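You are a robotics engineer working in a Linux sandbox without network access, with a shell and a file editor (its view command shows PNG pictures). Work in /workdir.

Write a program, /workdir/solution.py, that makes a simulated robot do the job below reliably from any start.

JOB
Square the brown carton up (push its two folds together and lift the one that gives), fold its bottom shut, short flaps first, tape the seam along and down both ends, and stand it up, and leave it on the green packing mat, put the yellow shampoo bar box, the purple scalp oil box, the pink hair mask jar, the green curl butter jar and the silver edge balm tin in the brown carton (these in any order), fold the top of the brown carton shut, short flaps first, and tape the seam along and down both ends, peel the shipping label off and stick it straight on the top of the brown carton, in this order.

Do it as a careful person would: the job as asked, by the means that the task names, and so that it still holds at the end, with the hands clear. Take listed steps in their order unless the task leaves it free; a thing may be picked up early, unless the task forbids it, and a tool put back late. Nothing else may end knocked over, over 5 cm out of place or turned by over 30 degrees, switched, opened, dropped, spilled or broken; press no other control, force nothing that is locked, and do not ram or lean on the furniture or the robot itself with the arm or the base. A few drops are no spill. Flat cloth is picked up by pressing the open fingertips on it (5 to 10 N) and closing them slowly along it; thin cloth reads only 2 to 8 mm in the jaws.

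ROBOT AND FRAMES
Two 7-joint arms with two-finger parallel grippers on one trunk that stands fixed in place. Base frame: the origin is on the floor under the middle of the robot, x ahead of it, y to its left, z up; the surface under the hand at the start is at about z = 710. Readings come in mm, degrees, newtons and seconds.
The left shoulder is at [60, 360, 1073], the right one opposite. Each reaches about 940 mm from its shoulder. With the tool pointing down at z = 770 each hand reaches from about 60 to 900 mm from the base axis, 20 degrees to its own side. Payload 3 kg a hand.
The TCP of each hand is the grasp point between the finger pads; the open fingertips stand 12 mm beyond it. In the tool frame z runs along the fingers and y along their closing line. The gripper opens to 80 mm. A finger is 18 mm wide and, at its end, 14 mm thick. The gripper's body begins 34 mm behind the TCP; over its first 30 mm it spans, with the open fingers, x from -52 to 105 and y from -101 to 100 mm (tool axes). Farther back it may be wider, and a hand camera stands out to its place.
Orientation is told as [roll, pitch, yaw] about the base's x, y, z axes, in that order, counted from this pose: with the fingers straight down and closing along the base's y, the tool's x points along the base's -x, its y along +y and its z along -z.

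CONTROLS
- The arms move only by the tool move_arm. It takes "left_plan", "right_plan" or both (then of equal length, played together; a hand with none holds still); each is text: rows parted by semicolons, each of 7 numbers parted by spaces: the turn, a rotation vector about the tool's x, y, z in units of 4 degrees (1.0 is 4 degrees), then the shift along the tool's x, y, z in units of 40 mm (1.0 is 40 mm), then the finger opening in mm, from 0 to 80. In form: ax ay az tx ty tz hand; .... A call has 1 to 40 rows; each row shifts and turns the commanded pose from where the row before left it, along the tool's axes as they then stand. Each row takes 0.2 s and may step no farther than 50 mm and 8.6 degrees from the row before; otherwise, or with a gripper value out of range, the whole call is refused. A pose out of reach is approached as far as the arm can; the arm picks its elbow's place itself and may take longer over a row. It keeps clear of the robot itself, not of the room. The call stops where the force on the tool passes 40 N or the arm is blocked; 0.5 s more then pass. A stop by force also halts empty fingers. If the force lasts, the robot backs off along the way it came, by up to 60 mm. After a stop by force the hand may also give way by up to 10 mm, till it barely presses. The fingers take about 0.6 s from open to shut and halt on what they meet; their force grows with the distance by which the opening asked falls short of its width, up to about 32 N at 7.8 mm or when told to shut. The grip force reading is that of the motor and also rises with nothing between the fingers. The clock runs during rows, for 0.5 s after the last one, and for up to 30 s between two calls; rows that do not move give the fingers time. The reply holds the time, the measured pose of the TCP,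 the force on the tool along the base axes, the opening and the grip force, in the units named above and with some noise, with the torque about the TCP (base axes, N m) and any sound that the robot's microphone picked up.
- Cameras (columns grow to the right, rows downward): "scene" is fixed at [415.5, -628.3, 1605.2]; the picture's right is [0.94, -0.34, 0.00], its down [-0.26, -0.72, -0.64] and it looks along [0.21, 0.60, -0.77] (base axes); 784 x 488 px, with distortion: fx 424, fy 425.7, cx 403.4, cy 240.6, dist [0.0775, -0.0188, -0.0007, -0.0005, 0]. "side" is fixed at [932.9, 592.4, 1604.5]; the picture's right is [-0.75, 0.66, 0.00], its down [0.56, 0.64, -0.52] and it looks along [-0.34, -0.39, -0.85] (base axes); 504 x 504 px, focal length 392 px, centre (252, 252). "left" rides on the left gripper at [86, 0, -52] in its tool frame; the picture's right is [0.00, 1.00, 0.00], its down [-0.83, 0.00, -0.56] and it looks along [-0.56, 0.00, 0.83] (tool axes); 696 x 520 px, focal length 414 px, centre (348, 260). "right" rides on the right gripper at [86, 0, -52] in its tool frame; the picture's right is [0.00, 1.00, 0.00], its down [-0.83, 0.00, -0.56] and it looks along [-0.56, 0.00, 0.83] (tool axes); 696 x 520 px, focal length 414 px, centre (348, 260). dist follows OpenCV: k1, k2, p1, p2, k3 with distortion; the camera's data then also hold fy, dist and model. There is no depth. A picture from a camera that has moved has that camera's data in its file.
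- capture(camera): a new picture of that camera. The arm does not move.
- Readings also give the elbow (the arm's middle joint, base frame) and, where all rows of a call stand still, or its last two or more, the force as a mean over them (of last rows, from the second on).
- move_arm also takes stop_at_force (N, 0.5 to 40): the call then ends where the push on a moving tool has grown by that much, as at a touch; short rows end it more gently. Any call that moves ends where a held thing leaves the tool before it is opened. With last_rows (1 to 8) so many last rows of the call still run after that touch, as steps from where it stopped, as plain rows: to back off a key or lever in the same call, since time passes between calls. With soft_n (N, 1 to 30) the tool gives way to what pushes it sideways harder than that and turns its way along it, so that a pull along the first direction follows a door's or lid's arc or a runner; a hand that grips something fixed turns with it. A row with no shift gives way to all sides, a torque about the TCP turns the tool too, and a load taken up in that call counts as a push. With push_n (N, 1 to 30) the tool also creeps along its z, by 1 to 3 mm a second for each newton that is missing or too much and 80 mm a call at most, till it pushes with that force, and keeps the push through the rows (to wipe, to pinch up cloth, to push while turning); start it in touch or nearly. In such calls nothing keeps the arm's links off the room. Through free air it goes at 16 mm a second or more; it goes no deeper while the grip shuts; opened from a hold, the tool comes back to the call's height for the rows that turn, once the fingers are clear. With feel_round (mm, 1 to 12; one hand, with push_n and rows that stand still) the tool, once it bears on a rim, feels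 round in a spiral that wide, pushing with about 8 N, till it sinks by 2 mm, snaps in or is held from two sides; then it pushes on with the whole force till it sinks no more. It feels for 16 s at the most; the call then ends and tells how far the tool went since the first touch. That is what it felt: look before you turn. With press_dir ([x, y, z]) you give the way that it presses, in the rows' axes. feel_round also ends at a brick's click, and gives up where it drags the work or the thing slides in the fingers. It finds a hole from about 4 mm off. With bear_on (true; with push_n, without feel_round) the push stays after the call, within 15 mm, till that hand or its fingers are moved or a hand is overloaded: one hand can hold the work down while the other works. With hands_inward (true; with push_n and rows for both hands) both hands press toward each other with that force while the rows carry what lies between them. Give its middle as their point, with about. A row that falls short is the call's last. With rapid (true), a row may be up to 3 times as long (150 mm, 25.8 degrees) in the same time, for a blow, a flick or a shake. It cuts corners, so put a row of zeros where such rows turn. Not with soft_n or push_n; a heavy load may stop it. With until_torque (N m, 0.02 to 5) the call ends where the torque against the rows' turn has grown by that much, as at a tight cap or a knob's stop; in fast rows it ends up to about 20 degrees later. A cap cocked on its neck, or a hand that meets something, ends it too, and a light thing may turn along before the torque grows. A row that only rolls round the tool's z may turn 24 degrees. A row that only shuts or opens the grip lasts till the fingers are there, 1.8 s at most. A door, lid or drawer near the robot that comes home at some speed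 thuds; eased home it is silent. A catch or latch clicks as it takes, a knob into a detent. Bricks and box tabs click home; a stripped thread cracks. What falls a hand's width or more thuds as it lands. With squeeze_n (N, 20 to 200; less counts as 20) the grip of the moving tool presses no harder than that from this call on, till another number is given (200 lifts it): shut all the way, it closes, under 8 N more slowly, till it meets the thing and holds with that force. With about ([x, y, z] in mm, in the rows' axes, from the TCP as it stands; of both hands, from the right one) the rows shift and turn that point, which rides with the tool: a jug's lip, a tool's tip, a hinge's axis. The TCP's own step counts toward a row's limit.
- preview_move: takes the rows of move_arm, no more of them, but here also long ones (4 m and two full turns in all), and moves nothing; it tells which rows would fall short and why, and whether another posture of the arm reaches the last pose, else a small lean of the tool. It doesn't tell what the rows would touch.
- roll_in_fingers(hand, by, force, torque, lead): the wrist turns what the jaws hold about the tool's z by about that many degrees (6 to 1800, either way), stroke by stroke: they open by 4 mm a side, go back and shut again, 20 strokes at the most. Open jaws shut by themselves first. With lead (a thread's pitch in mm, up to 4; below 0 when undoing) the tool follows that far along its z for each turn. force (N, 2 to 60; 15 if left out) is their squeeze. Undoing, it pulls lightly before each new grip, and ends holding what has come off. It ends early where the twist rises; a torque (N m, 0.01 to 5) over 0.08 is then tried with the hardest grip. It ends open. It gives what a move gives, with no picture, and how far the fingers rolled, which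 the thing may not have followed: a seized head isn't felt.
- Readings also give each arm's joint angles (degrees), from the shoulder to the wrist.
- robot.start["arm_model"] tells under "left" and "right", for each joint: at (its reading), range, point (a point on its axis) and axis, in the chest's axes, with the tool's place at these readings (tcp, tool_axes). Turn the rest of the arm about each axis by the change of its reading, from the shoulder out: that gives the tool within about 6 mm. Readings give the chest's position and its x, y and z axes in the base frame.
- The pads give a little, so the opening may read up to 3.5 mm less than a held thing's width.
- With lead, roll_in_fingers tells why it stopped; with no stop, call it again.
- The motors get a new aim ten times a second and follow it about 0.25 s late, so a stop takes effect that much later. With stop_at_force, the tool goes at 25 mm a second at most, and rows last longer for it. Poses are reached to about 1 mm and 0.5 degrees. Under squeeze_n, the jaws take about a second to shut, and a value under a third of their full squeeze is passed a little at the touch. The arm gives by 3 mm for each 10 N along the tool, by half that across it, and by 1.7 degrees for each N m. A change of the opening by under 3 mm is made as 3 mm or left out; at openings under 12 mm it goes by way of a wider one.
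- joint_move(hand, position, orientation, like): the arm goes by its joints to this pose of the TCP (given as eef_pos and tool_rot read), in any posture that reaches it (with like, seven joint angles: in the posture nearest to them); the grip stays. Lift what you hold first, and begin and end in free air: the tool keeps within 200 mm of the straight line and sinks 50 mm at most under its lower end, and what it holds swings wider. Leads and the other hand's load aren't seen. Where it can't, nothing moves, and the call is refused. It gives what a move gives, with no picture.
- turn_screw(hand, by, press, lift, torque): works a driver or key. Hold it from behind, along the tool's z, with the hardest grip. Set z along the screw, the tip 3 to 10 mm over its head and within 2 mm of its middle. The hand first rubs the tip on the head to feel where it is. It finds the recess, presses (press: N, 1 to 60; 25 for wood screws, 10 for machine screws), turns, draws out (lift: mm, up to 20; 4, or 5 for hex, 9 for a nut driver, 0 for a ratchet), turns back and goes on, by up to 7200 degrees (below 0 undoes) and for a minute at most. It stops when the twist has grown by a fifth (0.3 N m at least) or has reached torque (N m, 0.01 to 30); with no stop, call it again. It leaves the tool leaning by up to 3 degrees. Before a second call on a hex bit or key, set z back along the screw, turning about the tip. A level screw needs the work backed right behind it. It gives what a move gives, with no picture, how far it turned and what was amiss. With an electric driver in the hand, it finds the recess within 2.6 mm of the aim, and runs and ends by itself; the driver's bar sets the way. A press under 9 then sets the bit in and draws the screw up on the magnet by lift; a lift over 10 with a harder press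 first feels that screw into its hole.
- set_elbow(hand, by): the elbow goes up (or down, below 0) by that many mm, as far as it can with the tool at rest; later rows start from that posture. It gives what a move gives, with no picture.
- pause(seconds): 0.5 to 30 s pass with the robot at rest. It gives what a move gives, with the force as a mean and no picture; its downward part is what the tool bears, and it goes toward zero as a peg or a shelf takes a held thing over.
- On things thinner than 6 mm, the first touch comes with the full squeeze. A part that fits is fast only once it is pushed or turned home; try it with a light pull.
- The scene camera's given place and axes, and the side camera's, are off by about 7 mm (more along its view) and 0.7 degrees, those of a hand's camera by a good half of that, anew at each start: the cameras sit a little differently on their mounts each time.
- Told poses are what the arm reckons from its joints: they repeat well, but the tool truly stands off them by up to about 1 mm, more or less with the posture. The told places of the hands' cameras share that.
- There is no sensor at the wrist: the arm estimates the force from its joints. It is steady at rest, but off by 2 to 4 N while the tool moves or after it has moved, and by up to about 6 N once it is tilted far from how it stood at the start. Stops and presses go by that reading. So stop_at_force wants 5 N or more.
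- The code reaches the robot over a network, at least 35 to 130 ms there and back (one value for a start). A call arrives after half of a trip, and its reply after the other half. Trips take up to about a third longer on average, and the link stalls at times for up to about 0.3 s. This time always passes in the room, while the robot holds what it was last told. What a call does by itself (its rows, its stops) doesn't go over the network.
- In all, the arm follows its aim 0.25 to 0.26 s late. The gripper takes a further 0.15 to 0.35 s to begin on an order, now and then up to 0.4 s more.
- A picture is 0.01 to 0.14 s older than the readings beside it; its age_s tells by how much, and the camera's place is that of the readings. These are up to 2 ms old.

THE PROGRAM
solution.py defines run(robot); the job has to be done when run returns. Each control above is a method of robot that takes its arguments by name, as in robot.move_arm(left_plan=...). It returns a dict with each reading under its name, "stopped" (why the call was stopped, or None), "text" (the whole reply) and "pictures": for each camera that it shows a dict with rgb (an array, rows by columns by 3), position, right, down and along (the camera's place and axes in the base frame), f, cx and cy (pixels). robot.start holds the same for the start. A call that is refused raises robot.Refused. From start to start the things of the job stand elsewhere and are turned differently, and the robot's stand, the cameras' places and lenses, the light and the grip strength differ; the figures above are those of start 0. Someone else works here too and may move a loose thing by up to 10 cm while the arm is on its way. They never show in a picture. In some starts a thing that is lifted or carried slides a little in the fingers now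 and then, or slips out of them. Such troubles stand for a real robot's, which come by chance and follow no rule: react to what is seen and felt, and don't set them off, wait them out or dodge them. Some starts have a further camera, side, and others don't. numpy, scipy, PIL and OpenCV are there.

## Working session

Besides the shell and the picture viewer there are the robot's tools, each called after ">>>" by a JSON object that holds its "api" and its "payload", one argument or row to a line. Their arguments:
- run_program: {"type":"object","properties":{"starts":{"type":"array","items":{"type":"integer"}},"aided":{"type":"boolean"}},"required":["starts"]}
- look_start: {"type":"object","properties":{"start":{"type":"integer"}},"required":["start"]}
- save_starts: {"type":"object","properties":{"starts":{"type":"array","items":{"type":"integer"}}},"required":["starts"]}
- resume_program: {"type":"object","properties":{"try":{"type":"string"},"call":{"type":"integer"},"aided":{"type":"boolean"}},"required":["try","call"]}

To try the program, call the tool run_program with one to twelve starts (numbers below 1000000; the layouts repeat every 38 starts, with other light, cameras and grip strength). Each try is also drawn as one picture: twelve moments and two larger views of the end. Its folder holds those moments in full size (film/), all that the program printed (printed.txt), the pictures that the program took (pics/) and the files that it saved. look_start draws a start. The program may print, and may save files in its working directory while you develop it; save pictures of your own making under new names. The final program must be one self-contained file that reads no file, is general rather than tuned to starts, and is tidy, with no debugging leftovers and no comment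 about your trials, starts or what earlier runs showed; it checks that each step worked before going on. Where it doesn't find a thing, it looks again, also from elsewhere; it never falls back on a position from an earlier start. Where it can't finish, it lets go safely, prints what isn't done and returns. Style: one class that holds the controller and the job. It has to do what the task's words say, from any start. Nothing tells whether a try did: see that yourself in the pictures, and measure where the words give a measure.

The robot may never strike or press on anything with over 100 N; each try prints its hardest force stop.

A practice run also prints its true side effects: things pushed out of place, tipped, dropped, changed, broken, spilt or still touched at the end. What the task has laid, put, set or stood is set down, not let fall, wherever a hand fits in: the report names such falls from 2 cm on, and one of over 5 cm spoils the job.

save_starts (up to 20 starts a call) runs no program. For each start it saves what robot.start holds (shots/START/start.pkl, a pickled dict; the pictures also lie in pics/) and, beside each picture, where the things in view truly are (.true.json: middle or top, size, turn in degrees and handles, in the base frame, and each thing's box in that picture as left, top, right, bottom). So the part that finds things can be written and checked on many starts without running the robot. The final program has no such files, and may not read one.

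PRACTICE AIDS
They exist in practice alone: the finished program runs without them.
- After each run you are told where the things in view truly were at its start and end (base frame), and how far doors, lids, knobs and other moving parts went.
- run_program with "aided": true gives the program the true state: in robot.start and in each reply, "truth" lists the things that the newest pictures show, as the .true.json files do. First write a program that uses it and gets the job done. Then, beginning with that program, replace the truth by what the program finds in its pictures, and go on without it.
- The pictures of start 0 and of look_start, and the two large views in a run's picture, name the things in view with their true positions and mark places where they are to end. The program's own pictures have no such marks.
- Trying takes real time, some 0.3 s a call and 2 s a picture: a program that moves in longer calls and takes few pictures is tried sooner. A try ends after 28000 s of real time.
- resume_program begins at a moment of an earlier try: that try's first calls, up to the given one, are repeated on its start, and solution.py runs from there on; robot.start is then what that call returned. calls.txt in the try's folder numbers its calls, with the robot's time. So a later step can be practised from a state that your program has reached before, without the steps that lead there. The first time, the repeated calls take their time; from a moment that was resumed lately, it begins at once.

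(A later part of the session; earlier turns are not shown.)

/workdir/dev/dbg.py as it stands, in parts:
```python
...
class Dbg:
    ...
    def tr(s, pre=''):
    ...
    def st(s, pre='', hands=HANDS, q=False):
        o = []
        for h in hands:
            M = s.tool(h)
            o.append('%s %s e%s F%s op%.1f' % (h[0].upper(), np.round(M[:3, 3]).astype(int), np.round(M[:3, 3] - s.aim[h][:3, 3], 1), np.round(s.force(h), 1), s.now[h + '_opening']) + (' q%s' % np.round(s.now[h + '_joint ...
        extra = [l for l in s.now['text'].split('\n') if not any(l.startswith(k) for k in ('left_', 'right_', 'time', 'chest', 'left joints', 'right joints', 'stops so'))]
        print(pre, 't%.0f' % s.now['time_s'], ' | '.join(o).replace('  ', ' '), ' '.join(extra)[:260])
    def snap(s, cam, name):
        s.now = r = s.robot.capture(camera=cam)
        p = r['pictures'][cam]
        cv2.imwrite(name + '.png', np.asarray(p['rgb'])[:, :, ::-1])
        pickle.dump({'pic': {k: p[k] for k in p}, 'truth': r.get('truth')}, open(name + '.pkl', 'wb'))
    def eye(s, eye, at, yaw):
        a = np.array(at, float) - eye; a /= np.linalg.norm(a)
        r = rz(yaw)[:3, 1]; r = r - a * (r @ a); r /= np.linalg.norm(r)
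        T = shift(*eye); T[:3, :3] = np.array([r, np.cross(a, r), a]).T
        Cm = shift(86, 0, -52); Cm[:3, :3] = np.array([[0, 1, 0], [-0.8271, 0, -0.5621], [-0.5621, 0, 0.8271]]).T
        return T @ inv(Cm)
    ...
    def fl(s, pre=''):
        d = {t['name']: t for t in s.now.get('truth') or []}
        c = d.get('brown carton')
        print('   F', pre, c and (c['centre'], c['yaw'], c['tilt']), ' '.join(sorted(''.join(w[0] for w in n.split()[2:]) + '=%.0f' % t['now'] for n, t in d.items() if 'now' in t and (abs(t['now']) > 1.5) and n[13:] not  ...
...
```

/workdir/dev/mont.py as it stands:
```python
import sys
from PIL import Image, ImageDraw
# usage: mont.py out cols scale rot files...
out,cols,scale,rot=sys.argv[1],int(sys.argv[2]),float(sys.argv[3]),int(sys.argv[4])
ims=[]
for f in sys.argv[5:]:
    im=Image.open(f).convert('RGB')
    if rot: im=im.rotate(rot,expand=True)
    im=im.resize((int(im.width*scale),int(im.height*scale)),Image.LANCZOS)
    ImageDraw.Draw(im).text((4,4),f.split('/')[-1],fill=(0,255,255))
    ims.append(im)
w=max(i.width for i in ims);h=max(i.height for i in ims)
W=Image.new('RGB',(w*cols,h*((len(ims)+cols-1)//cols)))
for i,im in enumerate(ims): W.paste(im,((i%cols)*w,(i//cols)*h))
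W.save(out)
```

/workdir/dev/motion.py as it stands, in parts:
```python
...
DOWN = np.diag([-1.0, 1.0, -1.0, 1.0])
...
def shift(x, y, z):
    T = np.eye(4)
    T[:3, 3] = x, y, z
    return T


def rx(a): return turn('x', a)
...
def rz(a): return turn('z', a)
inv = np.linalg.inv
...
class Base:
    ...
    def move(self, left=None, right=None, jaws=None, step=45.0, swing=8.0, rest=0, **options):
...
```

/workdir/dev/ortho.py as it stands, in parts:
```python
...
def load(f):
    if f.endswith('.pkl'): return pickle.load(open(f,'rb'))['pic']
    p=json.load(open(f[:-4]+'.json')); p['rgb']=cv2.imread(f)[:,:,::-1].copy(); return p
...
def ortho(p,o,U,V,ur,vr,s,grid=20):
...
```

View /workdir/v/m.png

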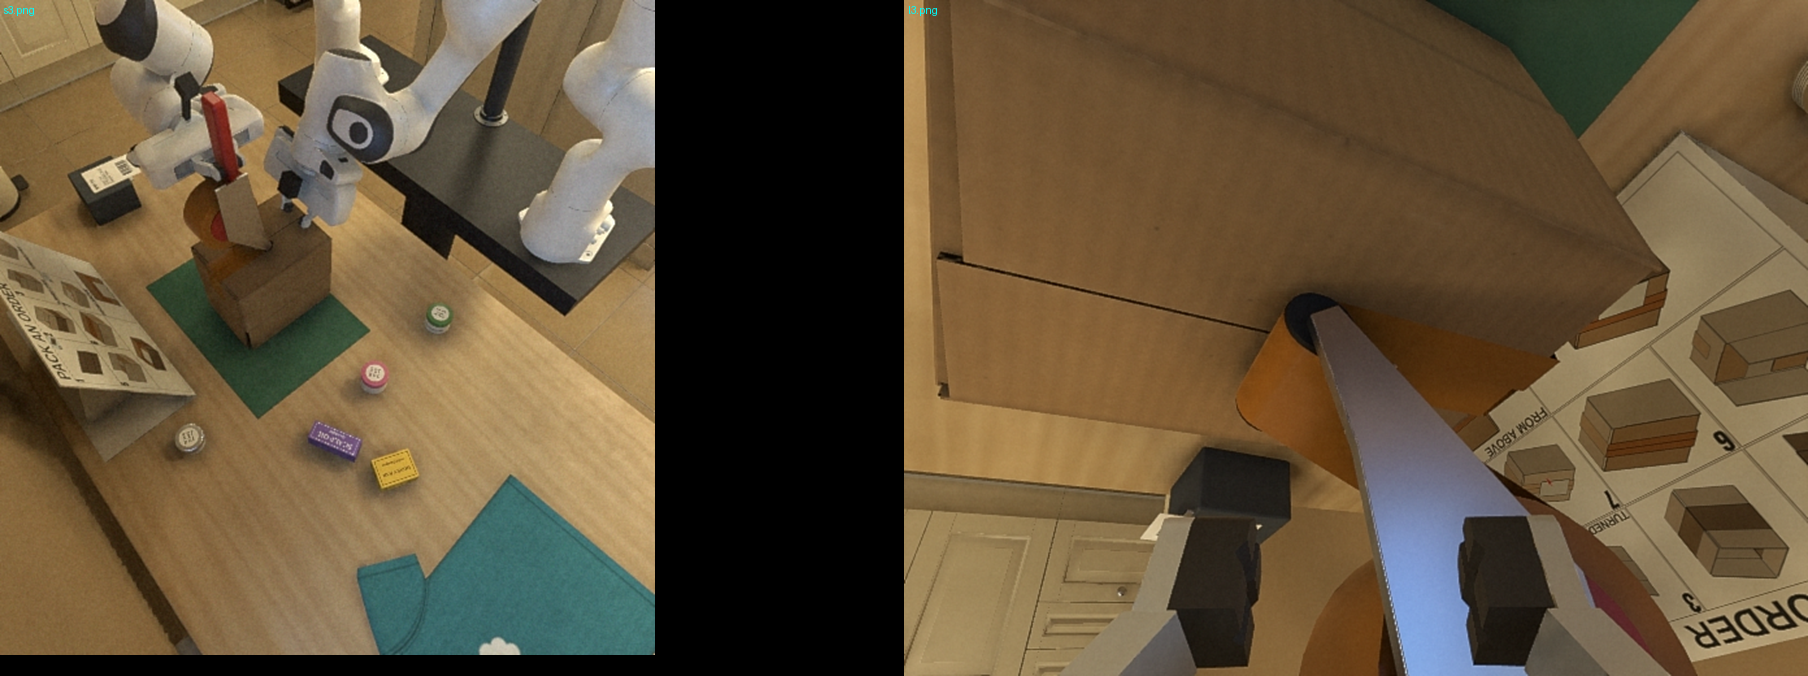

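```bash
cd /workdir; tail -3 runs/033_start0/calls.txt | tr '\n' ';'
cat > dev/e27.py <<'EOF'
class X(Base, Dbg): pass
def run(robot):
    b = X(robot)
    b.jaws = {'left': 80, 'right': 0}
    grip = shift(-42, -17, 0) @ DOWN
    roller = shift(142, -52, 0)
    C = shift(619, 56, 889) @ rz(180)
    UP = np.eye(4); UP[:3, :3] = np.array([[0, 0, -1], [-1, 0, 0], [0, 1, 0]]).T
    def gun(u, z, lean):
        return C @ shift(u, 0, z) @ UP @ rz(lean) @ inv(roller) @ grip
    b.aim['right'] = gun(0, 9, 0)
    def go(u, z, lean=0, step=8):
        b.move(right=gun(u, z, lean), step=step, swing=3, rest=2); b.st('u %d z %d l %d' % (u, z, lean), ['right']); print('    M', b.now['right_moment'], b.now['left_force'])
    def hold(z, out=0): return C @ rz(180) @ shift(35, 20 + out, z) @ rx(-25) @ shift(0, -9, 12) @ rz(-90) @ DOWN
    b.move(hold(60, 120), jaws={'left': 80})
    go(30, 9.5, 10); go(60, 9.5, 22); go(90, 9.5, 35)
    b.move([hold(40), hold(10)]); b.move(hold(-6), step=10); b.st('hold', q=True); b.snap('side', 's0')
    go(104, 9, 45); go(110, 6, 50); go(113, 0, 55); go(113, -10, 55); go(112, -30, 55); go(112, -50, 55); go(112, -68, 55); b.fl()
    b.snap('scene', 'c0'); b.snap('side', 's1')
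    for l in (48, 43, 40, 37, 34, 30): go(112, -68, l)
    b.snap('scene', 'c1')
    for u in (120, 130, 150, 190): go(u, -68, 30)
    b.snap('scene', 'c2'); b.tr()
EOF
cat dev/motion.py dev/dbg.py dev/e27.py > solution.py
```

```text
144 218.7 s move_arm;145 221.1 s move_arm;146 221.2 s capture;
```

>>> {"api": "resume_program", "payload": {
  "try": "033_start0",
  "call": 146,
  "aided": true
}}

```text
start 0: the program ran to its end; ended at 263 s after 28 calls; force stops 2, the hardest at 48 N; side effects: pk carton back bottom is still touched; pk gun is still touched; picture: runs/034_start0/film.png
truly, at the start (base frame, mm): brown carton middle [675.0, 123.0, 714.0], turned -85.0 degrees; green packing mat top [660.0, 55.0, 712.0], turned -90.0 degrees; yellow shampoo bar box middle [687.0, 489.0, 725.0], turned -23.0 degrees; brown carton inside top [631.0, 119.0, 790.0], turned -85.0 degrees; purple scalp oil box middle [729.0, 384.0, 727.0], turned -65.0 degrees; pink hair mask jar middle [592.0, 341.0, 731.0], turned 34.0 degrees; green curl butter jar middle [403.0, 332.0, 731.0], turned 111.0 degrees; silver edge balm tin middle [920.0, 211.0, 724.0], turned 70.0 degrees; shipping label middle [706.0, -417.0, 785.0], turned -95.0 degrees; brown carton back bottom flap middle [600.0, -34.0, 723.0], turned to 0.0 degrees (shut 90.0, open 0.0); brown carton right bottom flap middle [607.0, -64.0, 716.0], turned to -0.0 degrees (shut 90.0, open 0.0); brown carton back wall middle [689.0, -26.0, 723.0], turned to 178.0 degrees (shut 90.0, open 0.0); brown carton front bottom flap middle [586.0, 115.0, 714.0], turned to 0.0 degrees (shut 90.0, open 0.0); brown carton right wall middle [692.0, -56.0, 716.0], turned to 2.0 degrees (shut 90.0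, open 0.0); brown carton left bottom flap middle [588.0, 146.0, 720.0], turned to 0.0 degrees (shut 90.0, open 0.0); red tape gun middle [620.0, -250.0, 739.0], turned 0.0 degrees
truly, at the end (base frame, mm): brown carton middle [618.0, -17.0, 838.0], turned 0.0 degrees; yellow shampoo bar box middle [687.0, 489.0, 725.0], turned -23.0 degrees; brown carton inside top [617.0, 60.0, 883.0], turned 0.0 degrees; purple scalp oil box middle [729.0, 384.0, 727.0], turned -65.0 degrees; pink hair mask jar middle [592.0, 341.0, 731.0], turned 34.0 degrees; green curl butter jar middle [403.0, 332.0, 731.0], turned 111.0 degrees; silver edge balm tin middle [920.0, 211.0, 724.0], turned 70.0 degrees; shipping label middle [706.0, -417.0, 785.0], turned -95.0 degrees; brown carton right bottom flap middle [689.0, 62.0, 885.0], turned to 90.1 degrees (shut 90.0, open 0.0); brown carton back bottom flap middle [623.0, 99.0, 889.0], turned to 90.3 degrees (shut 90.0, open 0.0); red tape gun middle [420.0, 59.0, 1003.0], turned 5.0 degrees; brown carton front bottom flap middle [617.0, 21.0, 889.0], turned to 90.4 degrees (shut 90.0, open 0.0); brown carton right wall middle [727.0, 61.0, 838.0], turned to 87.4 degrees (shut 90.0, open 0.0); brown carton back wall middle [623.0, 137.0, 838.0], turned to 92.6 degrees (shut 90.0, open 0.0); brown carton left bottom flap middle [552.0, 58.0, 885.0], turned to 90.0 degrees (shut 90.0, open 0.0); brown carton right top flap middle [727.0, 60.0, 754.0], turned to -0.0 degrees (shut 90.0, open 0.0)
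truly, parts that move: brown carton back bottom flap turns from 90 (shut) to 0 (open) degrees: 0 at the start, 0 to 90.3 on the way, 90.3 at the end; brown carton right bottom flap turns from 90 (shut) to 0 (open) degrees: -0 at the start, -0 to 90.1 on the way, 90.1 at the end; brown carton back wall turns from 90 (shut) to 0 (open) degrees: 178 at the start, 92.5 to 178 on the way, 92.6 at the end; brown carton front bottom flap turns from 90 (shut) to 0 (open) degrees: 0 at the start, 0 to 90.4 on the way, 90.4 at the end; brown carton right wall turns from 90 (shut) to 0 (open) degrees: 2 at the start, 2 to 87.4 on the way, 87.4 at the end; brown carton left bottom flap turns from 90 (shut) to 0 (open) degrees: 0 at the start, 0 to 90 on the way, 90 at the end; brown carton left wall turns from 90 (shut) to 0 (open) degrees: 87.4 at the start, 87.4 to 87.5 on the way, 87.4 at the end; brown carton left top flap turns from 90 (shut) to 0 (open) degrees: 0 at the start, 0 to 0 on the way, 0 at the end
0.9 0.2 1.4] op22.1 
    M [0.22, -0.68, -0.15] [-3.5, 1.9, 14.8]
u 113 z 0 l 55 t240 R [ 375  55 1028] e[-0.2 -0.8 4.4] F[-0.6 0.1 3.5] op22.4 
    M [0.21, -1.06, -0.05] [-3.3, 1.8, 14.7]
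u 113 z -10 l 55 t241 R [ 374  56 1018] e[-0.9 0.1 4.3] F[-3.5 -0.6 6.6] op23.5 
    M [0.1, -1.09, -0.12] [-3.0, 1.7, 14.6]
u 112 z -30 l 55 t243 R [375 56 997] e[-1.3 -0.1 4.2] F[-2.7 -1.  5.3] op26.0 heard: rip
    M [0.29, -1.33, -0.11] [-3.0, 1.7, 14.7]
u 112 z -50 l 55 t244 R [375 56 978] e[-1.1 -0.  4.7] F[-4. -0.1 6.6] op28.8 heard: rip
    M [0.29, -1.6, -0.14] [-2.8, 1.4, 14.7]
u 112 z -68 l 55 t246 R [376 56 960] e[-0.4 -0.1 4.6] F[-3.8 -0.7 6.7] op31.4 
    M [0.38, -1.87, -0.17] [-2.6, 1.6, 14.5]
   F  ([617.0, -20.0, 838.0], 0.0, 90) bbf=90 fbf=90 lbf=90 rbf=90 rw=87
u 112 z -68 l 48 t248 R [393 56 976] e[-0.9 -0.  5.5] F[-2.8 0.2 8.3] op32.5 heard: rip
    M [0.14, -1.96, -0.19] [-2.5, 1.7, 14.5]
u 112 z -68 l 43 t250 R [404 57 986] e[-2.8 0.7 6.2] F[-9. -1.9 11.2] op33.3 
    M [0.0, -2.1, -0.31] [0.2, 1.8, 13.9]
u 112 z -68 l 40 t251 R [409 57 991] e[-6.5 0.9 6.5] F[-16.5 -1.8 14.4] op33.9 
    M [-0.02, -2.25, -0.23] [8.0, 2.8, 11.9]
u 112 z -68 l 37 t253 R [415 58 998] e[-9.6 1.9 8.5] F[-27.2 -2.8 20.9] op33.9 
    M [0.0, -2.5, -0.19] [17.7, 4.4, 10.5]
u 112 z -68 l 34 t254 R [ 418  59 1002] e[0. 0. 0.] F[-1.8 -0.5 3.2] op32.8 stopped in row 3 (right hand): the force on the tool passed its limit at 46 N (the readings are from after the stop); the commanded pose is now the measured one
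    M [0.14, -1.01, -0.33] [4.0, 1.5, 2.9]
u 112 z -68 l 30 t255 R [ 429  61 1009] e[0. 0. 0.] F[-1.8 -2.4 5.3] op32.5 heard: rip stopped in row 5 (right hand): the force on the tool passed its limit at 48 N (the readings are from after the stop); the commanded pose is now the measured one
    M [0.04, -1.21, -0.18] [3.0, 0.9, 2.4]
u 120 z -68 l 30 t257 R [ 432  59 1006] e[-5.3 3.  8.5] F[-17.  -4.5 29.1] op36.1 
    M [-0.26, -4.11, -0.16] [13.7, 3.6, 0.7]
u 130 z -68 l 30 t259 R [ 428  57 1005] e[0.9 1. 6.8] F[-2.1 -2.8 19.1] op37.2 
    M [-0.09, -3.71, -0.28] [4.3, 3.0, 3.9]
u 150 z -68 l 30 t260 R [ 409  57 1005] e[1.8 1.4 7.1] F[ 1.1 0.5 16.6] op37.5 heard: rip
    M [0.18, -3.51, -0.07] [0.8, 1.5, 0.1]
u 190 z -68 l 30 t262 R [ 370  57 1005] e[2.3 1.2 7.4] F[ 1.5 -1.2 16.1] op37.8 heard: rip
    M [0.37, -3.32, -0.12] [1.0, 1.0, 0.6]
   T  C[618.0, -17.0, 838.0] y0.0 t90 G[420.0, 59.0, 1003.0] y5.0 t94 bbf=90.3 bw=92.6 fbf=90.4 lbf=90.0 rbf=90.1 rtf=-0.0 rw=87.4
```

```bash
cd /workdir; head -12 runs/034_start0/printed.txt | cut -c1-260; cd runs/034_start0; python3 ../../dev/mont.py ../../v/m.png 2 1.2 0 s0.png s1.png c0.png c2.png
```

```text
u 30 z 9 l 10 t226 R [ 592  55 1090] e[ 0.5 -1.2 4.5] F[-0.1 0.9 6. ] op21.8 heard: rip
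    M [0.33, 0.06, -0.05] [1.2, 0.7, 0.2]
u 60 z 9 l 22 t229 R [ 524  55 1086] e[ 1. -1.1 3.4] F[0.9 1.1 4.7] op21.8 heard: rip
    M [0.2, -0.27, 0.01] [1.0, 1.5, -0.2]
u 90 z 9 l 35 t231 R [ 453  55 1072] e[ 0.7 -1.  2.6] F[-1.9 -1.6 2.2] op21.8 heard: rip, rip
    M [0.2, -0.28, -0.27] [0.8, 1.4, -0.6]
hold t234 L [654 72 905] e[-0.2 -0.5 7.2] F[-4.1 2.7 15.2] op80.1 q[-12 33 36 110  8 34 -78] | R [ 453  55 1072] e[ 0.5 -1.3 2.4] F[-1.1 -0.2 1.4] op22.1 q[ -5  2 36 139 115 69 -1] 
u 104 z 9 l 45 t236 R [ 410  55 1056] e[ 0.1 -1.1 2.7] F[-3.1 -1.5 0.4] op22.1 heard: rip
    M [0.4, -0.28, -0.19] [-3.5, 1.9, 14.8]
u 110 z 6 l 50 t238 R [ 391  55 1043] e[ 0.5 -1.2 2.8] F[-0.9 0.2 1.4] op22.1 
    M [0.22, -0.68, -0.15] [-3.5, 1.9, 14.8]
u 113 z 0 l 55 t240 R [ 375  55 1028] e[-0.2 -0.8 4.4] F[-0.6 0.1 3.5] op22.4 
```

View /workdir/v/m.png

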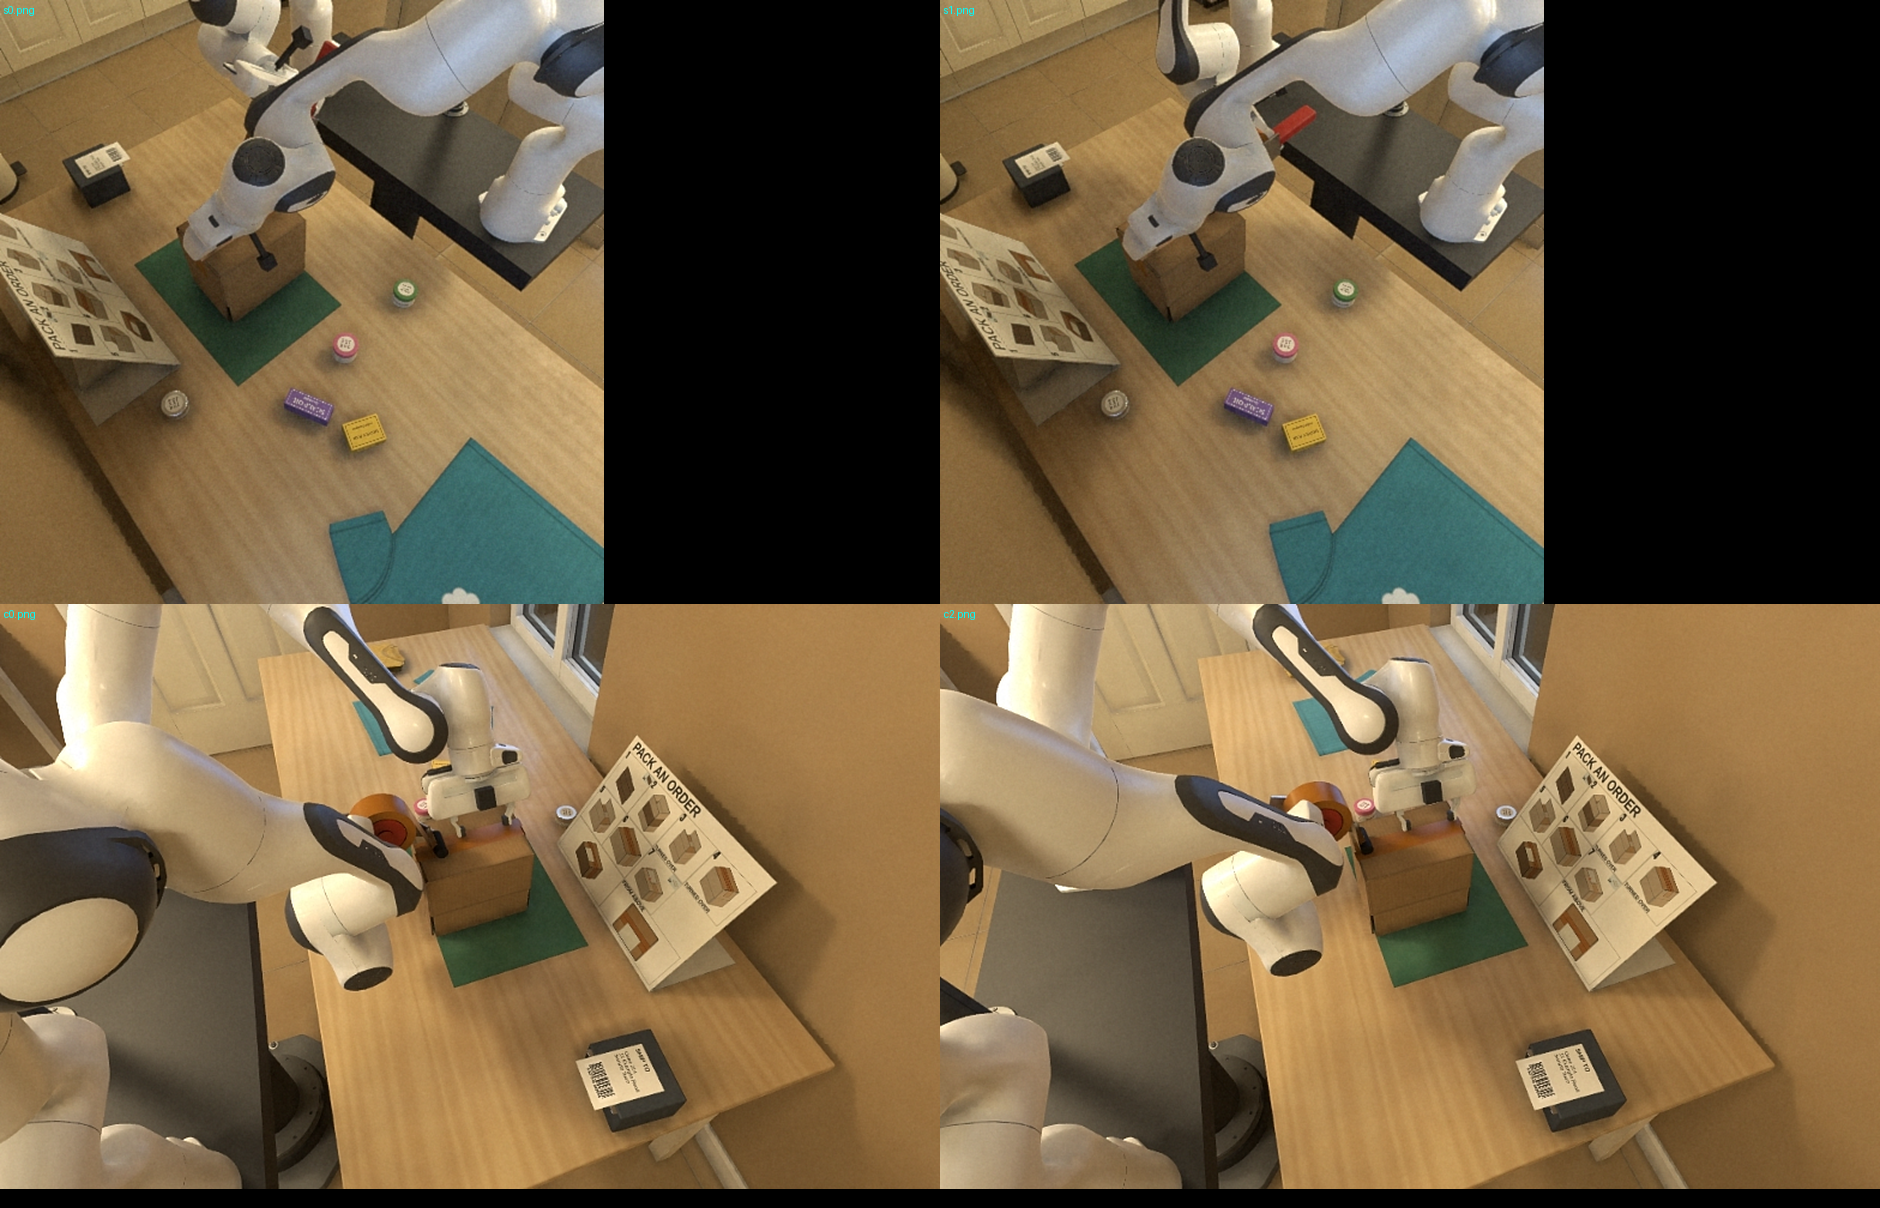

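```bash
cd /workdir; sed -n '147,156p' runs/034_start0/calls.txt | tr '\n' ';'
cat > dev/e28.py <<'EOF'
class X(Base, Dbg): pass
def run(robot):
    b = X(robot)
    b.jaws = {'left': 80, 'right': 0}
    grip = shift(-42, -17, 0) @ DOWN
    roller = shift(142, -52, 0)
    C = shift(619, 56, 889) @ rz(180)
    UP = np.eye(4); UP[:3, :3] = np.array([[0, 0, -1], [-1, 0, 0], [0, 1, 0]]).T
    def gun(u, z, lean):
        return C @ shift(u, 0, z) @ UP @ rz(lean) @ inv(roller) @ grip
    b.aim['right'] = gun(90, 9.5, 35)
    def go(u, z, lean=0, step=8):
        b.move(right=gun(u, z, lean), step=step, swing=3, rest=2); b.st('u %d z %d l %d' % (u, z, lean), ['right']); print('    M', b.now['right_moment'], b.now['left_force'])
        assert b.now['right_opening'] < 26
    go(104, 9.5, 42); go(114, 8, 46); go(121, 2, 50); go(122, -10, 52); go(116, -12, 52); go(113, -14, 52); go(113, -30, 52); go(113, -50, 52); go(113, -68, 52); b.fl(); b.tr()
    b.snap('side', 's1')
    for l in (47, 43, 40, 37, 34, 30): go(113, -68, l)
    b.tr()
    for u in (120, 130, 150, 190): go(u, -68, 30)
    b.move(shift(0, 0, 60) @ b.aim['left']); b.move(b.eye([470, 230, 930], [500, 55, 840], -90)); b.snap('left', 'l2'); b.tr()
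EOF
cat dev/motion.py dev/dbg.py dev/e28.py > solution.py
```

```text
147 223.1 s move_arm;148 225.8 s move_arm;149 228.6 s move_arm;150 231.4 s move_arm;151 233.0 s move_arm;152 234.0 s move_arm;153 234.2 s capture;154 236.4 s move_arm;155 238.1 s move_arm;156 239.7 s move_arm;
```

>>> {"api": "resume_program", "payload": {
  "try": "034_start0",
  "call": 153,
  "aided": true
}}

```text
start 0: the program ran to its end; ended at 266 s after 23 calls; force stops 0; side effects: pk gun is still touched; picture: runs/035_start0/film.png
truly, at the start (base frame, mm): brown carton middle [675.0, 123.0, 714.0], turned -85.0 degrees; green packing mat top [660.0, 55.0, 712.0], turned -90.0 degrees; yellow shampoo bar box middle [687.0, 489.0, 725.0], turned -23.0 degrees; brown carton inside top [631.0, 119.0, 790.0], turned -85.0 degrees; purple scalp oil box middle [729.0, 384.0, 727.0], turned -65.0 degrees; pink hair mask jar middle [592.0, 341.0, 731.0], turned 34.0 degrees; green curl butter jar middle [403.0, 332.0, 731.0], turned 111.0 degrees; silver edge balm tin middle [920.0, 211.0, 724.0], turned 70.0 degrees; shipping label middle [706.0, -417.0, 785.0], turned -95.0 degrees; brown carton back bottom flap middle [600.0, -34.0, 723.0], turned to 0.0 degrees (shut 90.0, open 0.0); brown carton right bottom flap middle [607.0, -64.0, 716.0], turned to -0.0 degrees (shut 90.0, open 0.0); brown carton back wall middle [689.0, -26.0, 723.0], turned to 178.0 degrees (shut 90.0, open 0.0); brown carton front bottom flap middle [586.0, 115.0, 714.0], turned to 0.0 degrees (shut 90.0, open 0.0); brown carton right wall middle [692.0, -56.0, 716.0], turned to 2.0 degrees (shut 90.0, open 0.0); brown carton left bottom flap middle [588.0, 146.0, 720.0], turned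 to 0.0 degrees (shut 90.0, open 0.0); red tape gun middle [620.0, -250.0, 739.0], turned 0.0 degrees
truly, at the end (base frame, mm): brown carton middle [628.0, -20.0, 838.0], turned 2.0 degrees; yellow shampoo bar box middle [687.0, 489.0, 725.0], turned -23.0 degrees; brown carton inside top [626.0, 57.0, 883.0], turned 2.0 degrees; purple scalp oil box middle [729.0, 384.0, 727.0], turned -65.0 degrees; pink hair mask jar middle [592.0, 341.0, 731.0], turned 34.0 degrees; green curl butter jar middle [403.0, 332.0, 731.0], turned 111.0 degrees; silver edge balm tin middle [920.0, 211.0, 724.0], turned 70.0 degrees; shipping label middle [706.0, -417.0, 785.0], turned -95.0 degrees; red tape gun middle [404.0, 54.0, 969.0], turned -3.0 degrees; brown carton left bottom flap middle [560.0, 53.0, 885.0], turned to 90.0 degrees (shut 90.0, open 0.0); brown carton left wall middle [522.0, 53.0, 838.0], turned to 87.5 degrees (shut 90.0, open 0.0); brown carton back bottom flap middle [630.0, 96.0, 889.0], turned to 90.3 degrees (shut 90.0, open 0.0); brown carton back wall middle [629.0, 134.0, 838.0], turned to 92.5 degrees (shut 90.0, open 0.0); brown carton front bottom flap middle [627.0, 19.0, 889.0], turned to 90.3 degrees (shut 90.0, open 0.0); brown carton left top flap middle [522.0, 53.0, 754.0], turned to 0.0 degrees (shut 90.0, open 0.0); brown carton back top flap middle [629.0, 133.0, 750.0], turned to 1.7 degrees (shut 90.0, open 0.0)
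truly, parts that move: brown carton back bottom flap turns from 90 (shut) to 0 (open) degrees: 0 at the start, 0 to 90.3 on the way, 90.3 at the end; brown carton right bottom flap turns from 90 (shut) to 0 (open) degrees: -0 at the start, -0 to 90 on the way, 90 at the end; brown carton back wall turns from 90 (shut) to 0 (open) degrees: 178 at the start, 92.5 to 178 on the way, 92.5 at the end; brown carton front bottom flap turns from 90 (shut) to 0 (open) degrees: 0 at the start, 0 to 90.3 on the way, 90.3 at the end; brown carton right wall turns from 90 (shut) to 0 (open) degrees: 2 at the start, 2 to 87.5 on the way, 87.5 at the end; brown carton left bottom flap turns from 90 (shut) to 0 (open) degrees: 0 at the start, 0 to 90 on the way, 90 at the end; brown carton left wall turns from 90 (shut) to 0 (open) degrees: 87.4 at the start, 87.4 to 87.5 on the way, 87.5 at the end; brown carton back top flap turns from 90 (shut) to 0 (open) degrees: 2 at the start, 1.7 to 2 on the way, 1.7 at the end
 -0.05] [-3.5, 2.0, 15.0]
u 122 z -10 l 52 t241 R [ 373  55 1022] e[-0.4 -0.8 1.9] F[-2.1 -0.8 -3.5] op21.8 
    M [0.07, 0.33, -0.11] [-3.1, 1.7, 15.1]
u 116 z -12 l 52 t242 R [ 378  55 1018] e[-1.5 -0.6 0.5] F[-6.5 0.2 -5.4] op22.1 heard: rip
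    M [0.21, 0.9, -0.19] [-0.6, 0.7, 13.7]
u 113 z -14 l 52 t244 R [ 381  55 1016] e[-1.8 -0.9 0.3] F[-5.9 0.2 -4.2] op22.1 heard: rip
    M [0.1, 0.99, -0.08] [0.2, 0.7, 13.3]
u 113 z -30 l 52 t245 R [ 381  56 1000] e[-1.8 -0.4 0.6] F[-7.9 0.1 -4.2] op22.4 
    M [0.17, 1.11, -0.31] [0.2, 0.6, 13.6]
u 113 z -50 l 52 t247 R [380 56 981] e[-2.3 -0.4 0.8] F[-5. -1.6 -4.6] op22.4 heard: rip
    M [0.16, 0.91, -0.01] [0.0, 0.8, 13.5]
u 113 z -68 l 52 t248 R [380 55 963] e[-2.3 -0.7 1.2] F[-5.4 0.2 -5.2] op22.4 
    M [0.19, 0.92, -0.07] [0.0, 0.8, 13.5]
   F  ([618.0, -20.0, 838.0], 1.0, 90) bbf=90 fbf=90 lbf=90 rbf=90 rw=87
   T  C[618.0, -20.0, 838.0] y1.0 t90 G[425.0, 55.0, 948.0] y-2.0 t89 bbf=90.3 bw=92.6 fbf=90.3 lbf=90.0 lw=87.4 rbf=90.0 rw=87.4
u 113 z -68 l 47 t250 R [394 55 973] e[-1.4 -1.1 0.5] F[-6.6 -1.6 -4. ] op22.4 
    M [-0.04, 0.91, -0.42] [0.0, 1.1, 13.4]
u 113 z -68 l 43 t251 R [403 56 981] e[-3.4 -0.2 1.7] F[-10.6 -0.9 -1.6] op22.4 
    M [0.14, 0.83, -0.37] [3.3, 0.0, 12.0]
u 113 z -68 l 40 t253 R [410 56 987] e[-5.  0.2 2.2] F[-16.2 -0.1  2.3] op22.4 
    M [0.06, 1.02, -0.44] [5.9, 0.7, 11.6]
u 113 z -68 l 37 t254 R [417 57 992] e[-6.3 0.9 3.3] F[-18.2 -1.1  5.8] op22.4 
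    M [-0.01, 0.92, -0.36] [7.5, 0.9, 10.8]
u 113 z -68 l 34 t256 R [425 58 998] e[-7.3 1.8 4.5] F[-19.5 -1.8 10. ] op23.0 
    M [0.0, 0.94, -0.35] [7.7, 1.2, 10.8]
u 113 z -68 l 30 t257 R [ 437  57 1002] e[-7.1 1.4 4.3] F[-17.2 -1.9  7.2] op23.0 
    M [0.15, 0.96, -0.16] [7.5, 1.7, 10.3]
   T  C[630.0, -19.0, 838.0] y2.0 t90 G[471.0, 57.0, 970.0] y-3.0 t89 bbf=90.3 bw=92.5 fbf=90.3 lbf=90.0 lw=87.5 rbf=90.0 rw=87.5
u 120 z -68 l 30 t258 R [ 435  56 1000] e[-2.3 0.1 2.6] F[-6.6 -1. -1.4] op23.0 
    M [0.42, 0.38, -0.07] [6.8, 1.2, 11.1]
u 130 z -68 l 30 t260 R [ 427  55 1000] e[-0. -1.  1.7] F[-0.7 0.8 -4.9] op22.4 
    M [0.27, 0.26, -0.12] [6.0, 1.3, 11.1]
u 150 z -68 l 30 t261 R [407 55 999] e[-0.3 -1.1 1.2] F[-1.3 -0.6 -3.8] op22.4 
    M [0.14, 0.37, -0.12] [5.2, 1.8, 11.6]
u 190 z -68 l 30 t263 R [368 54 999] e[ 0.3 -1.5 1.5] F[-0.6 -1.6 -5.7] op22.4 
    M [0.29, 0.23, -0.15] [4.7, 1.8, 11.8]
   T  C[628.0, -20.0, 838.0] y2.0 t90 G[404.0, 54.0, 969.0] y-3.0 t89 bbf=90.3 btf=1.7 bw=92.5 fbf=90.3 lbf=90.0 ltf=0.0 lw=87.5
```

```bash
cd /workdir; head -12 runs/035_start0/printed.txt | cut -c1-260; cd runs/035_start0; python3 ../../dev/mont.py ../../v/m.png 2 1.2 0 s1.png l2.png
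```

```text
u 104 z 9 l 42 t236 R [ 418  55 1061] e[-0.1 -0.9 2.4] F[-2.9 0.2 -2.1] op22.1 heard: rip
    M [0.42, -0.25, -0.39] [-3.6, 2.1, 14.8]
u 114 z 8 l 46 t238 R [ 396  54 1052] e[-0.5 -1.7 1.7] F[-3.5 -0.4 -3.6] op21.8 
    M [0.24, 0.41, -0.18] [-3.3, 1.9, 14.9]
u 121 z 2 l 50 t239 R [ 379  55 1037] e[-0.3 -0.8 1.3] F[-1.  0.3 -5.5] op21.8 
    M [0.26, 0.24, -0.05] [-3.5, 2.0, 15.0]
u 122 z -10 l 52 t241 R [ 373  55 1022] e[-0.4 -0.8 1.9] F[-2.1 -0.8 -3.5] op21.8 
    M [0.07, 0.33, -0.11] [-3.1, 1.7, 15.1]
u 116 z -12 l 52 t242 R [ 378  55 1018] e[-1.5 -0.6 0.5] F[-6.5 0.2 -5.4] op22.1 heard: rip
    M [0.21, 0.9, -0.19] [-0.6, 0.7, 13.7]
u 113 z -14 l 52 t244 R [ 381  55 1016] e[-1.8 -0.9 0.3] F[-5.9 0.2 -4.2] op22.1 heard: rip
    M [0.1, 0.99, -0.08] [0.2, 0.7, 13.3]
```

View /workdir/v/m.png

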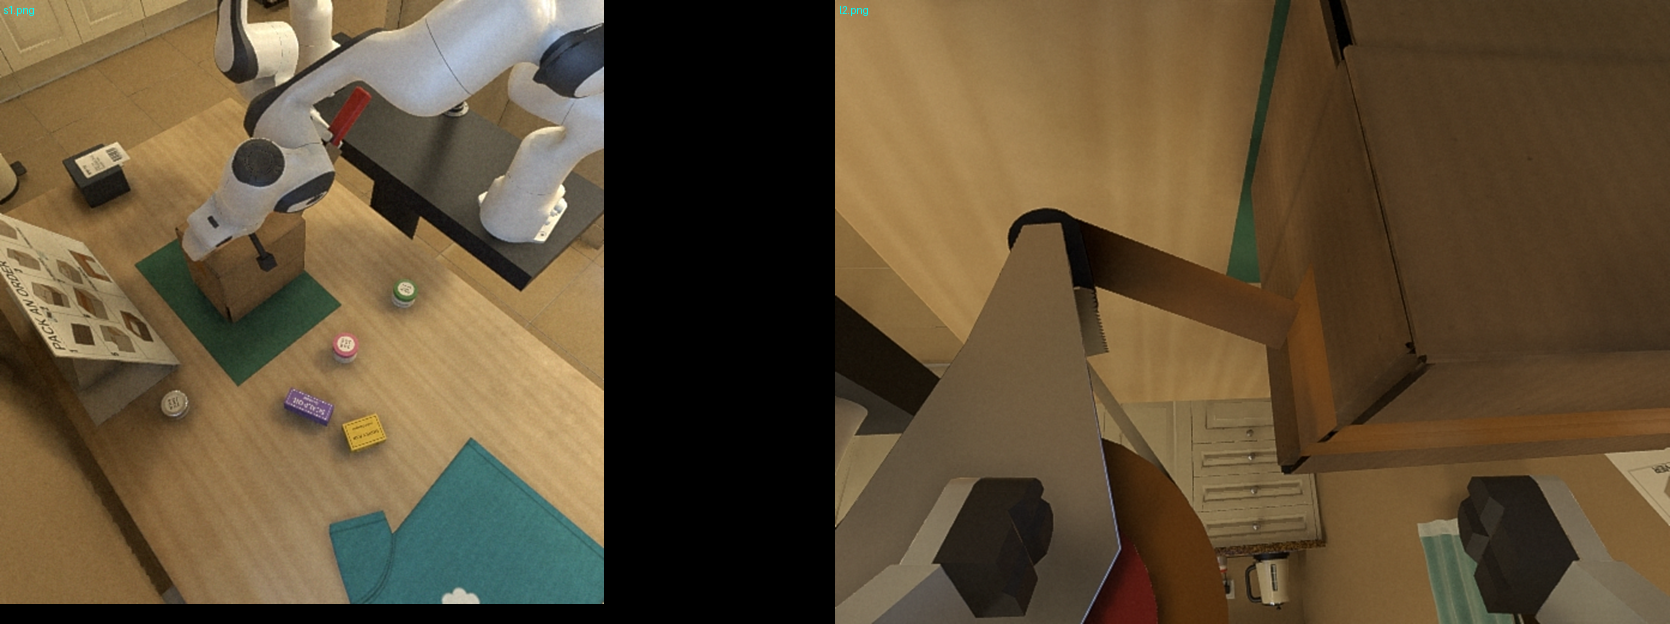

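```bash
cd /workdir; cat dev/ortho.py; ls v | head -80; ls runs/003_start0 runs/004_start0 runs/013_start0 runs/014_start0| head -80
```

```text
import pickle, numpy as np, cv2, json
def load(f):
    if f.endswith('.pkl'): return pickle.load(open(f,'rb'))['pic']
    p=json.load(open(f[:-4]+'.json')); p['rgb']=cv2.imread(f)[:,:,::-1].copy(); return p
def proj(p,P):
    d=np.asarray(P,float)-p['position']
    z=d@np.asarray(p['along']); x=d@np.asarray(p['right'])/z; y=d@np.asarray(p['down'])/z
    if 'dist' in p:
        k1,k2,p1,p2,k3=p['dist']; r2=x*x+y*y; k=1+k1*r2+k2*r2**2+k3*r2**3
        x,y=x*k+2*p1*x*y+p2*(r2+2*x*x), y*k+p1*(r2+2*y*y)+2*p2*x*y
    return np.stack([p['cx']+p['f']*x,p['cy']+p.get('fy',p['f'])*y],-1)
def ortho(p,o,U,V,ur,vr,s,grid=20):
    u=np.arange(ur[0],ur[1],1/s); v=np.arange(vr[1],vr[0],-1/s)
    uu,vv=np.meshgrid(u,v)
    P=np.asarray(o,float)+uu[...,None]*np.asarray(U,float)+vv[...,None]*np.asarray(V,float)
    q=(proj(p,P)-0.5).astype(np.float32)
    im=cv2.remap(np.asarray(p['rgb'])[:,:,::-1].copy(),q[...,0],q[...,1],cv2.INTER_CUBIC)
    im=np.clip(255*(im/255.)**0.7,0,255).astype(np.uint8)
    if grid:
        ov=im.copy()
        for a in range(int(np.ceil(ur[0]/grid))*grid,int(ur[1]),grid):
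            c=int(round((a-ur[0])*s)); cv2.line(ov,(c,0),(c,im.shape[0]),(255,255,0),1); 
        for a in range(int(np.ceil(vr[0]/grid))*grid,int(vr[1]),grid):
            r=int(round((vr[1]-a)*s)); cv2.line(ov,(0,r),(im.shape[1],r),(255,255,0),1)
        im=cv2.addWeighted(im,0.7,ov,0.3,0)
        for a in range(int(np.ceil(ur[0]/grid))*grid,int(ur[1]),grid):
            cv2.putText(im,str(a),(int((a-ur[0])*s)+2,12),0,0.38,(255,255,255),1)
        for a in range(int(np.ceil(vr[0]/grid))*grid,int(vr[1]),grid):
            cv2.putText(im,str(a),(2,int((vr[1]-a)*s)-2),0,0.38,(255,255,255),1)
    return im
a.png
b.png
m.png
ma.png
mb.png
z0.png
runs/003_start0:
calls.txt
carton.pkl
carton.png
carton2.pkl
carton2.png
film
film.png
gun_side.pkl
gun_side.png
gun_tip.pkl
gun_tip.png
gun_top.pkl
gun_top.png
label.pkl
label.png
label2.pkl
label2.png
leaf.pkl
leaf.png
leaf1.pkl
leaf1.png
leaf2.pkl
leaf2.png
pics
printed.txt
solution.py

runs/004_start0:
calls.txt
film
film.png
h0.pkl
h0.png
h1.pkl
h1.png
h2.pkl
h2.png
h3.pkl
h3.png
h4.pkl
h4.png
h5.pkl
h5.png
pics
printed.txt
solution.py

runs/013_start0:
c0.pkl
c0.png
c1.pkl
c1.png
c2.pkl
c2.png
c3.pkl
c3.png
calls.txt
film
film.png
pics
printed.txt
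r0.pkl
r0.png
r3.pkl
r3.png
s3.pkl
s3.png
solution.py

runs/014_start0:
calls.txt
film
film.png
l0.pkl
l0.png
l1.pkl
l1.png
l2.pkl
l2.png
```

```bash
cd /workdir; python3 - <<'EOF'
import sys; sys.path.insert(0,'dev')
from ortho import *
p=load('runs/003_start0/gun_tip.pkl'); print(p['position'],p['along'])
a=ortho(p,[620,-250,763],[1,0,0],[0,1,0],(-40,170),(-80,80),4)
p=load('runs/003_start0/gun_top.pkl'); print(p['position'],p['along'])
b=ortho(p,[620,-250,763],[1,0,0],[0,1,0],(-40,170),(-80,80),4)
c=cv2.imread('runs/003_start0/gun_side.png'); d=cv2.imread('runs/014_start0/l1.png')
top=np.hstack([a,b]); bot=np.hstack([cv2.resize(c,(840,628)),cv2.resize(d,(840,628))])
cv2.imwrite('v/a.png',np.vstack([top,bot]))
EOF
```

```text
[ 685.9 -270.4  956.6] [-0.0182  0.0022 -0.9998]
[ 596.1 -279.1 1059.5] [-0.0165  0.0027 -0.9999]
```

View /workdir/v/a.png

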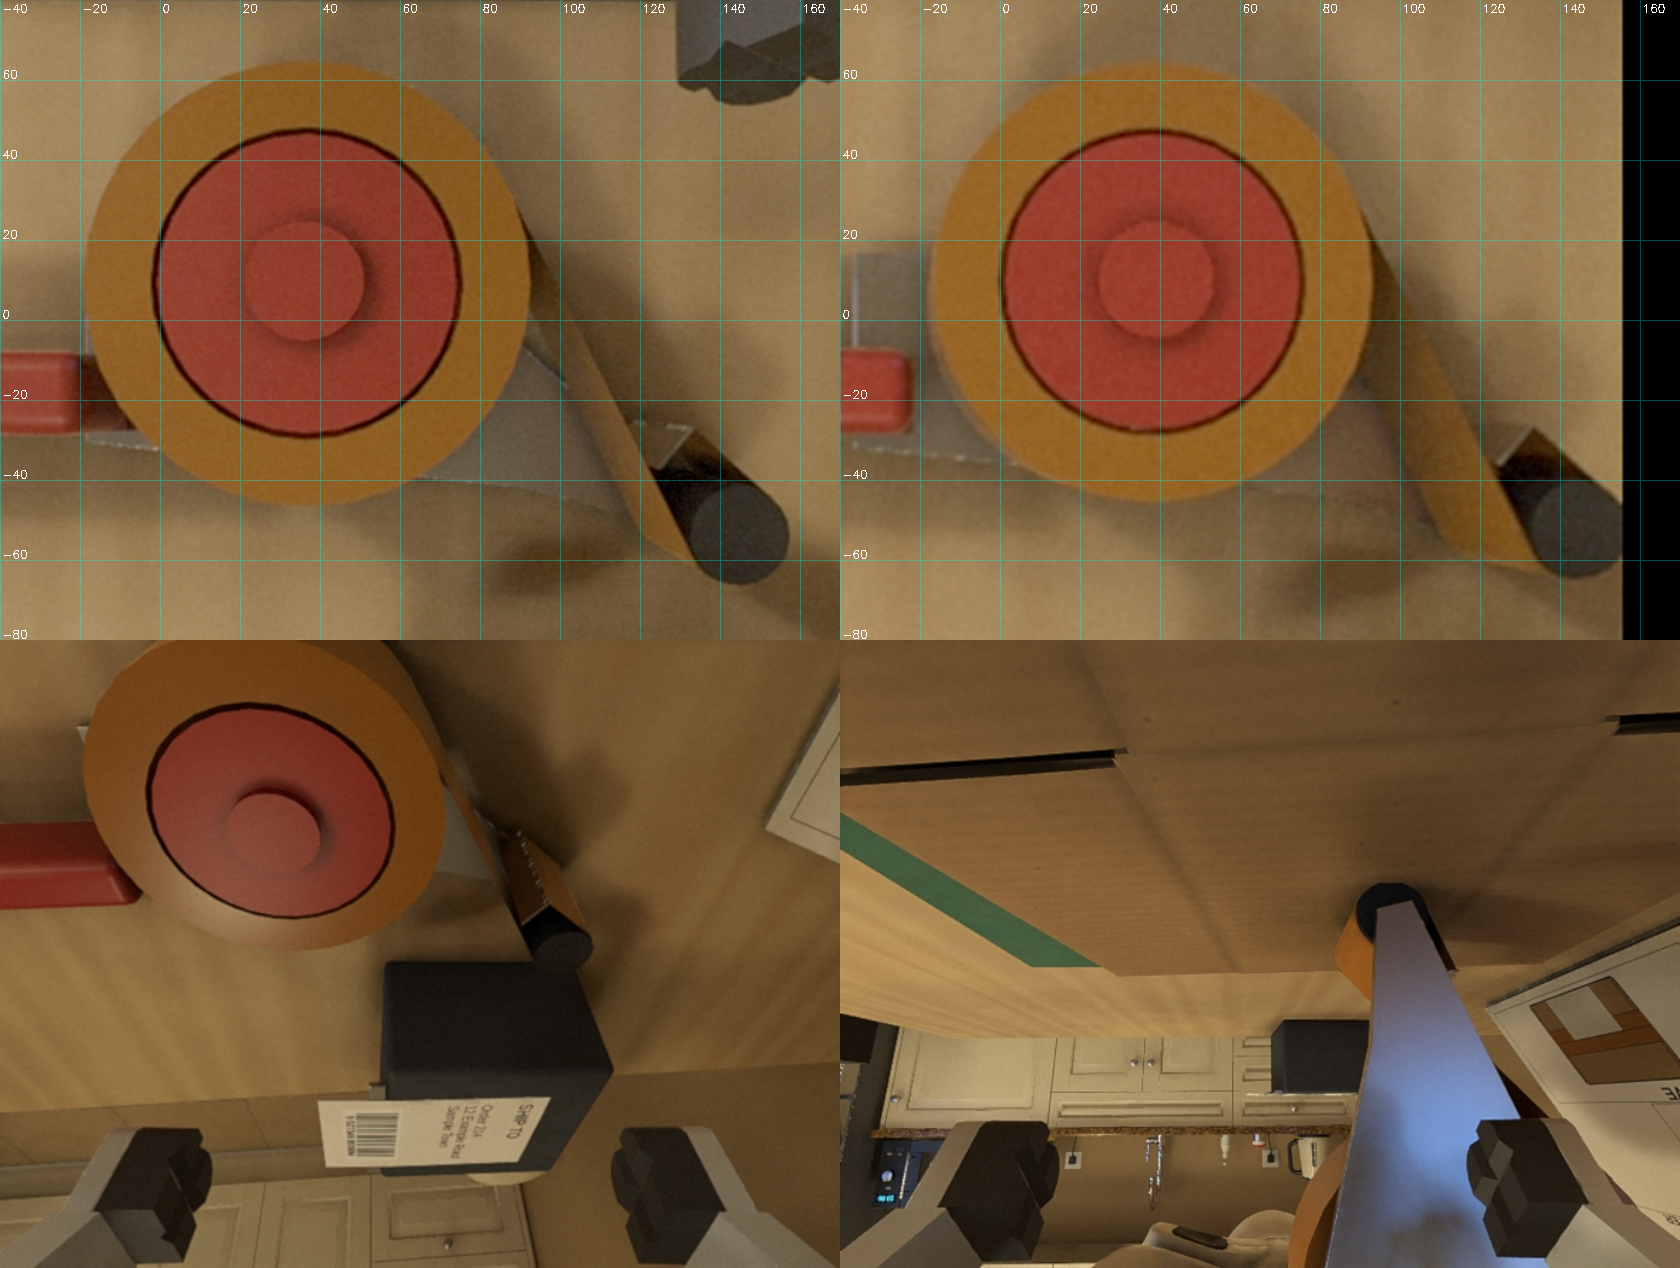

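```bash
cd /workdir; sed -n '154,165p' runs/035_start0/calls.txt | tr '\n' ';'
cat > dev/e29.py <<'EOF'
class X(Base, Dbg): pass
def run(robot):
    b = X(robot)
    b.jaws = {'left': 80, 'right': 0}
    grip = shift(-42, -17, 0) @ DOWN
    roller = shift(142, -52, 0)
    C = shift(619, 56, 889) @ rz(180)
    UP = np.eye(4); UP[:3, :3] = np.array([[0, 0, -1], [-1, 0, 0], [0, 1, 0]]).T
    def gun(u, z, lean):
        return C @ shift(u, 0, z) @ UP @ rz(lean) @ inv(roller) @ grip
    b.aim['right'] = gun(113, -50, 52)
    def go(u, z, lean=0, step=8):
        b.move(right=gun(u, z, lean), step=step, swing=3, rest=2); b.st('u %d z %d l %d' % (u, z, lean), ['right']); print('    M', b.now['right_moment'], b.now['left_force'])
        assert b.now['right_opening'] < 26
    for u, l in ((113, 47), (113, 42), (114, 37), (116, 32), (118, 26), (120, 20), (122, 12), (123, 5)): go(u, -50, l)
    b.tr()
    for u in (130, 150, 190): go(u, -50, 5)
    b.move(shift(0, 0, 60) @ b.aim['left']); b.move(b.eye([470, 230, 930], [500, 55, 840], -90)); b.snap('left', 'l2'); b.tr()
EOF
cat dev/motion.py dev/dbg.py dev/e29.py > solution.py
```

```text
154 236.2 s move_arm;155 237.8 s move_arm;156 239.4 s move_arm;157 241.1 s move_arm;158 242.3 s move_arm;159 243.5 s move_arm;160 245.0 s move_arm;161 246.6 s move_arm;162 248.2 s move_arm;163 248.3 s capture;164 250.0 s move_arm;165 251.4 s move_arm;
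```

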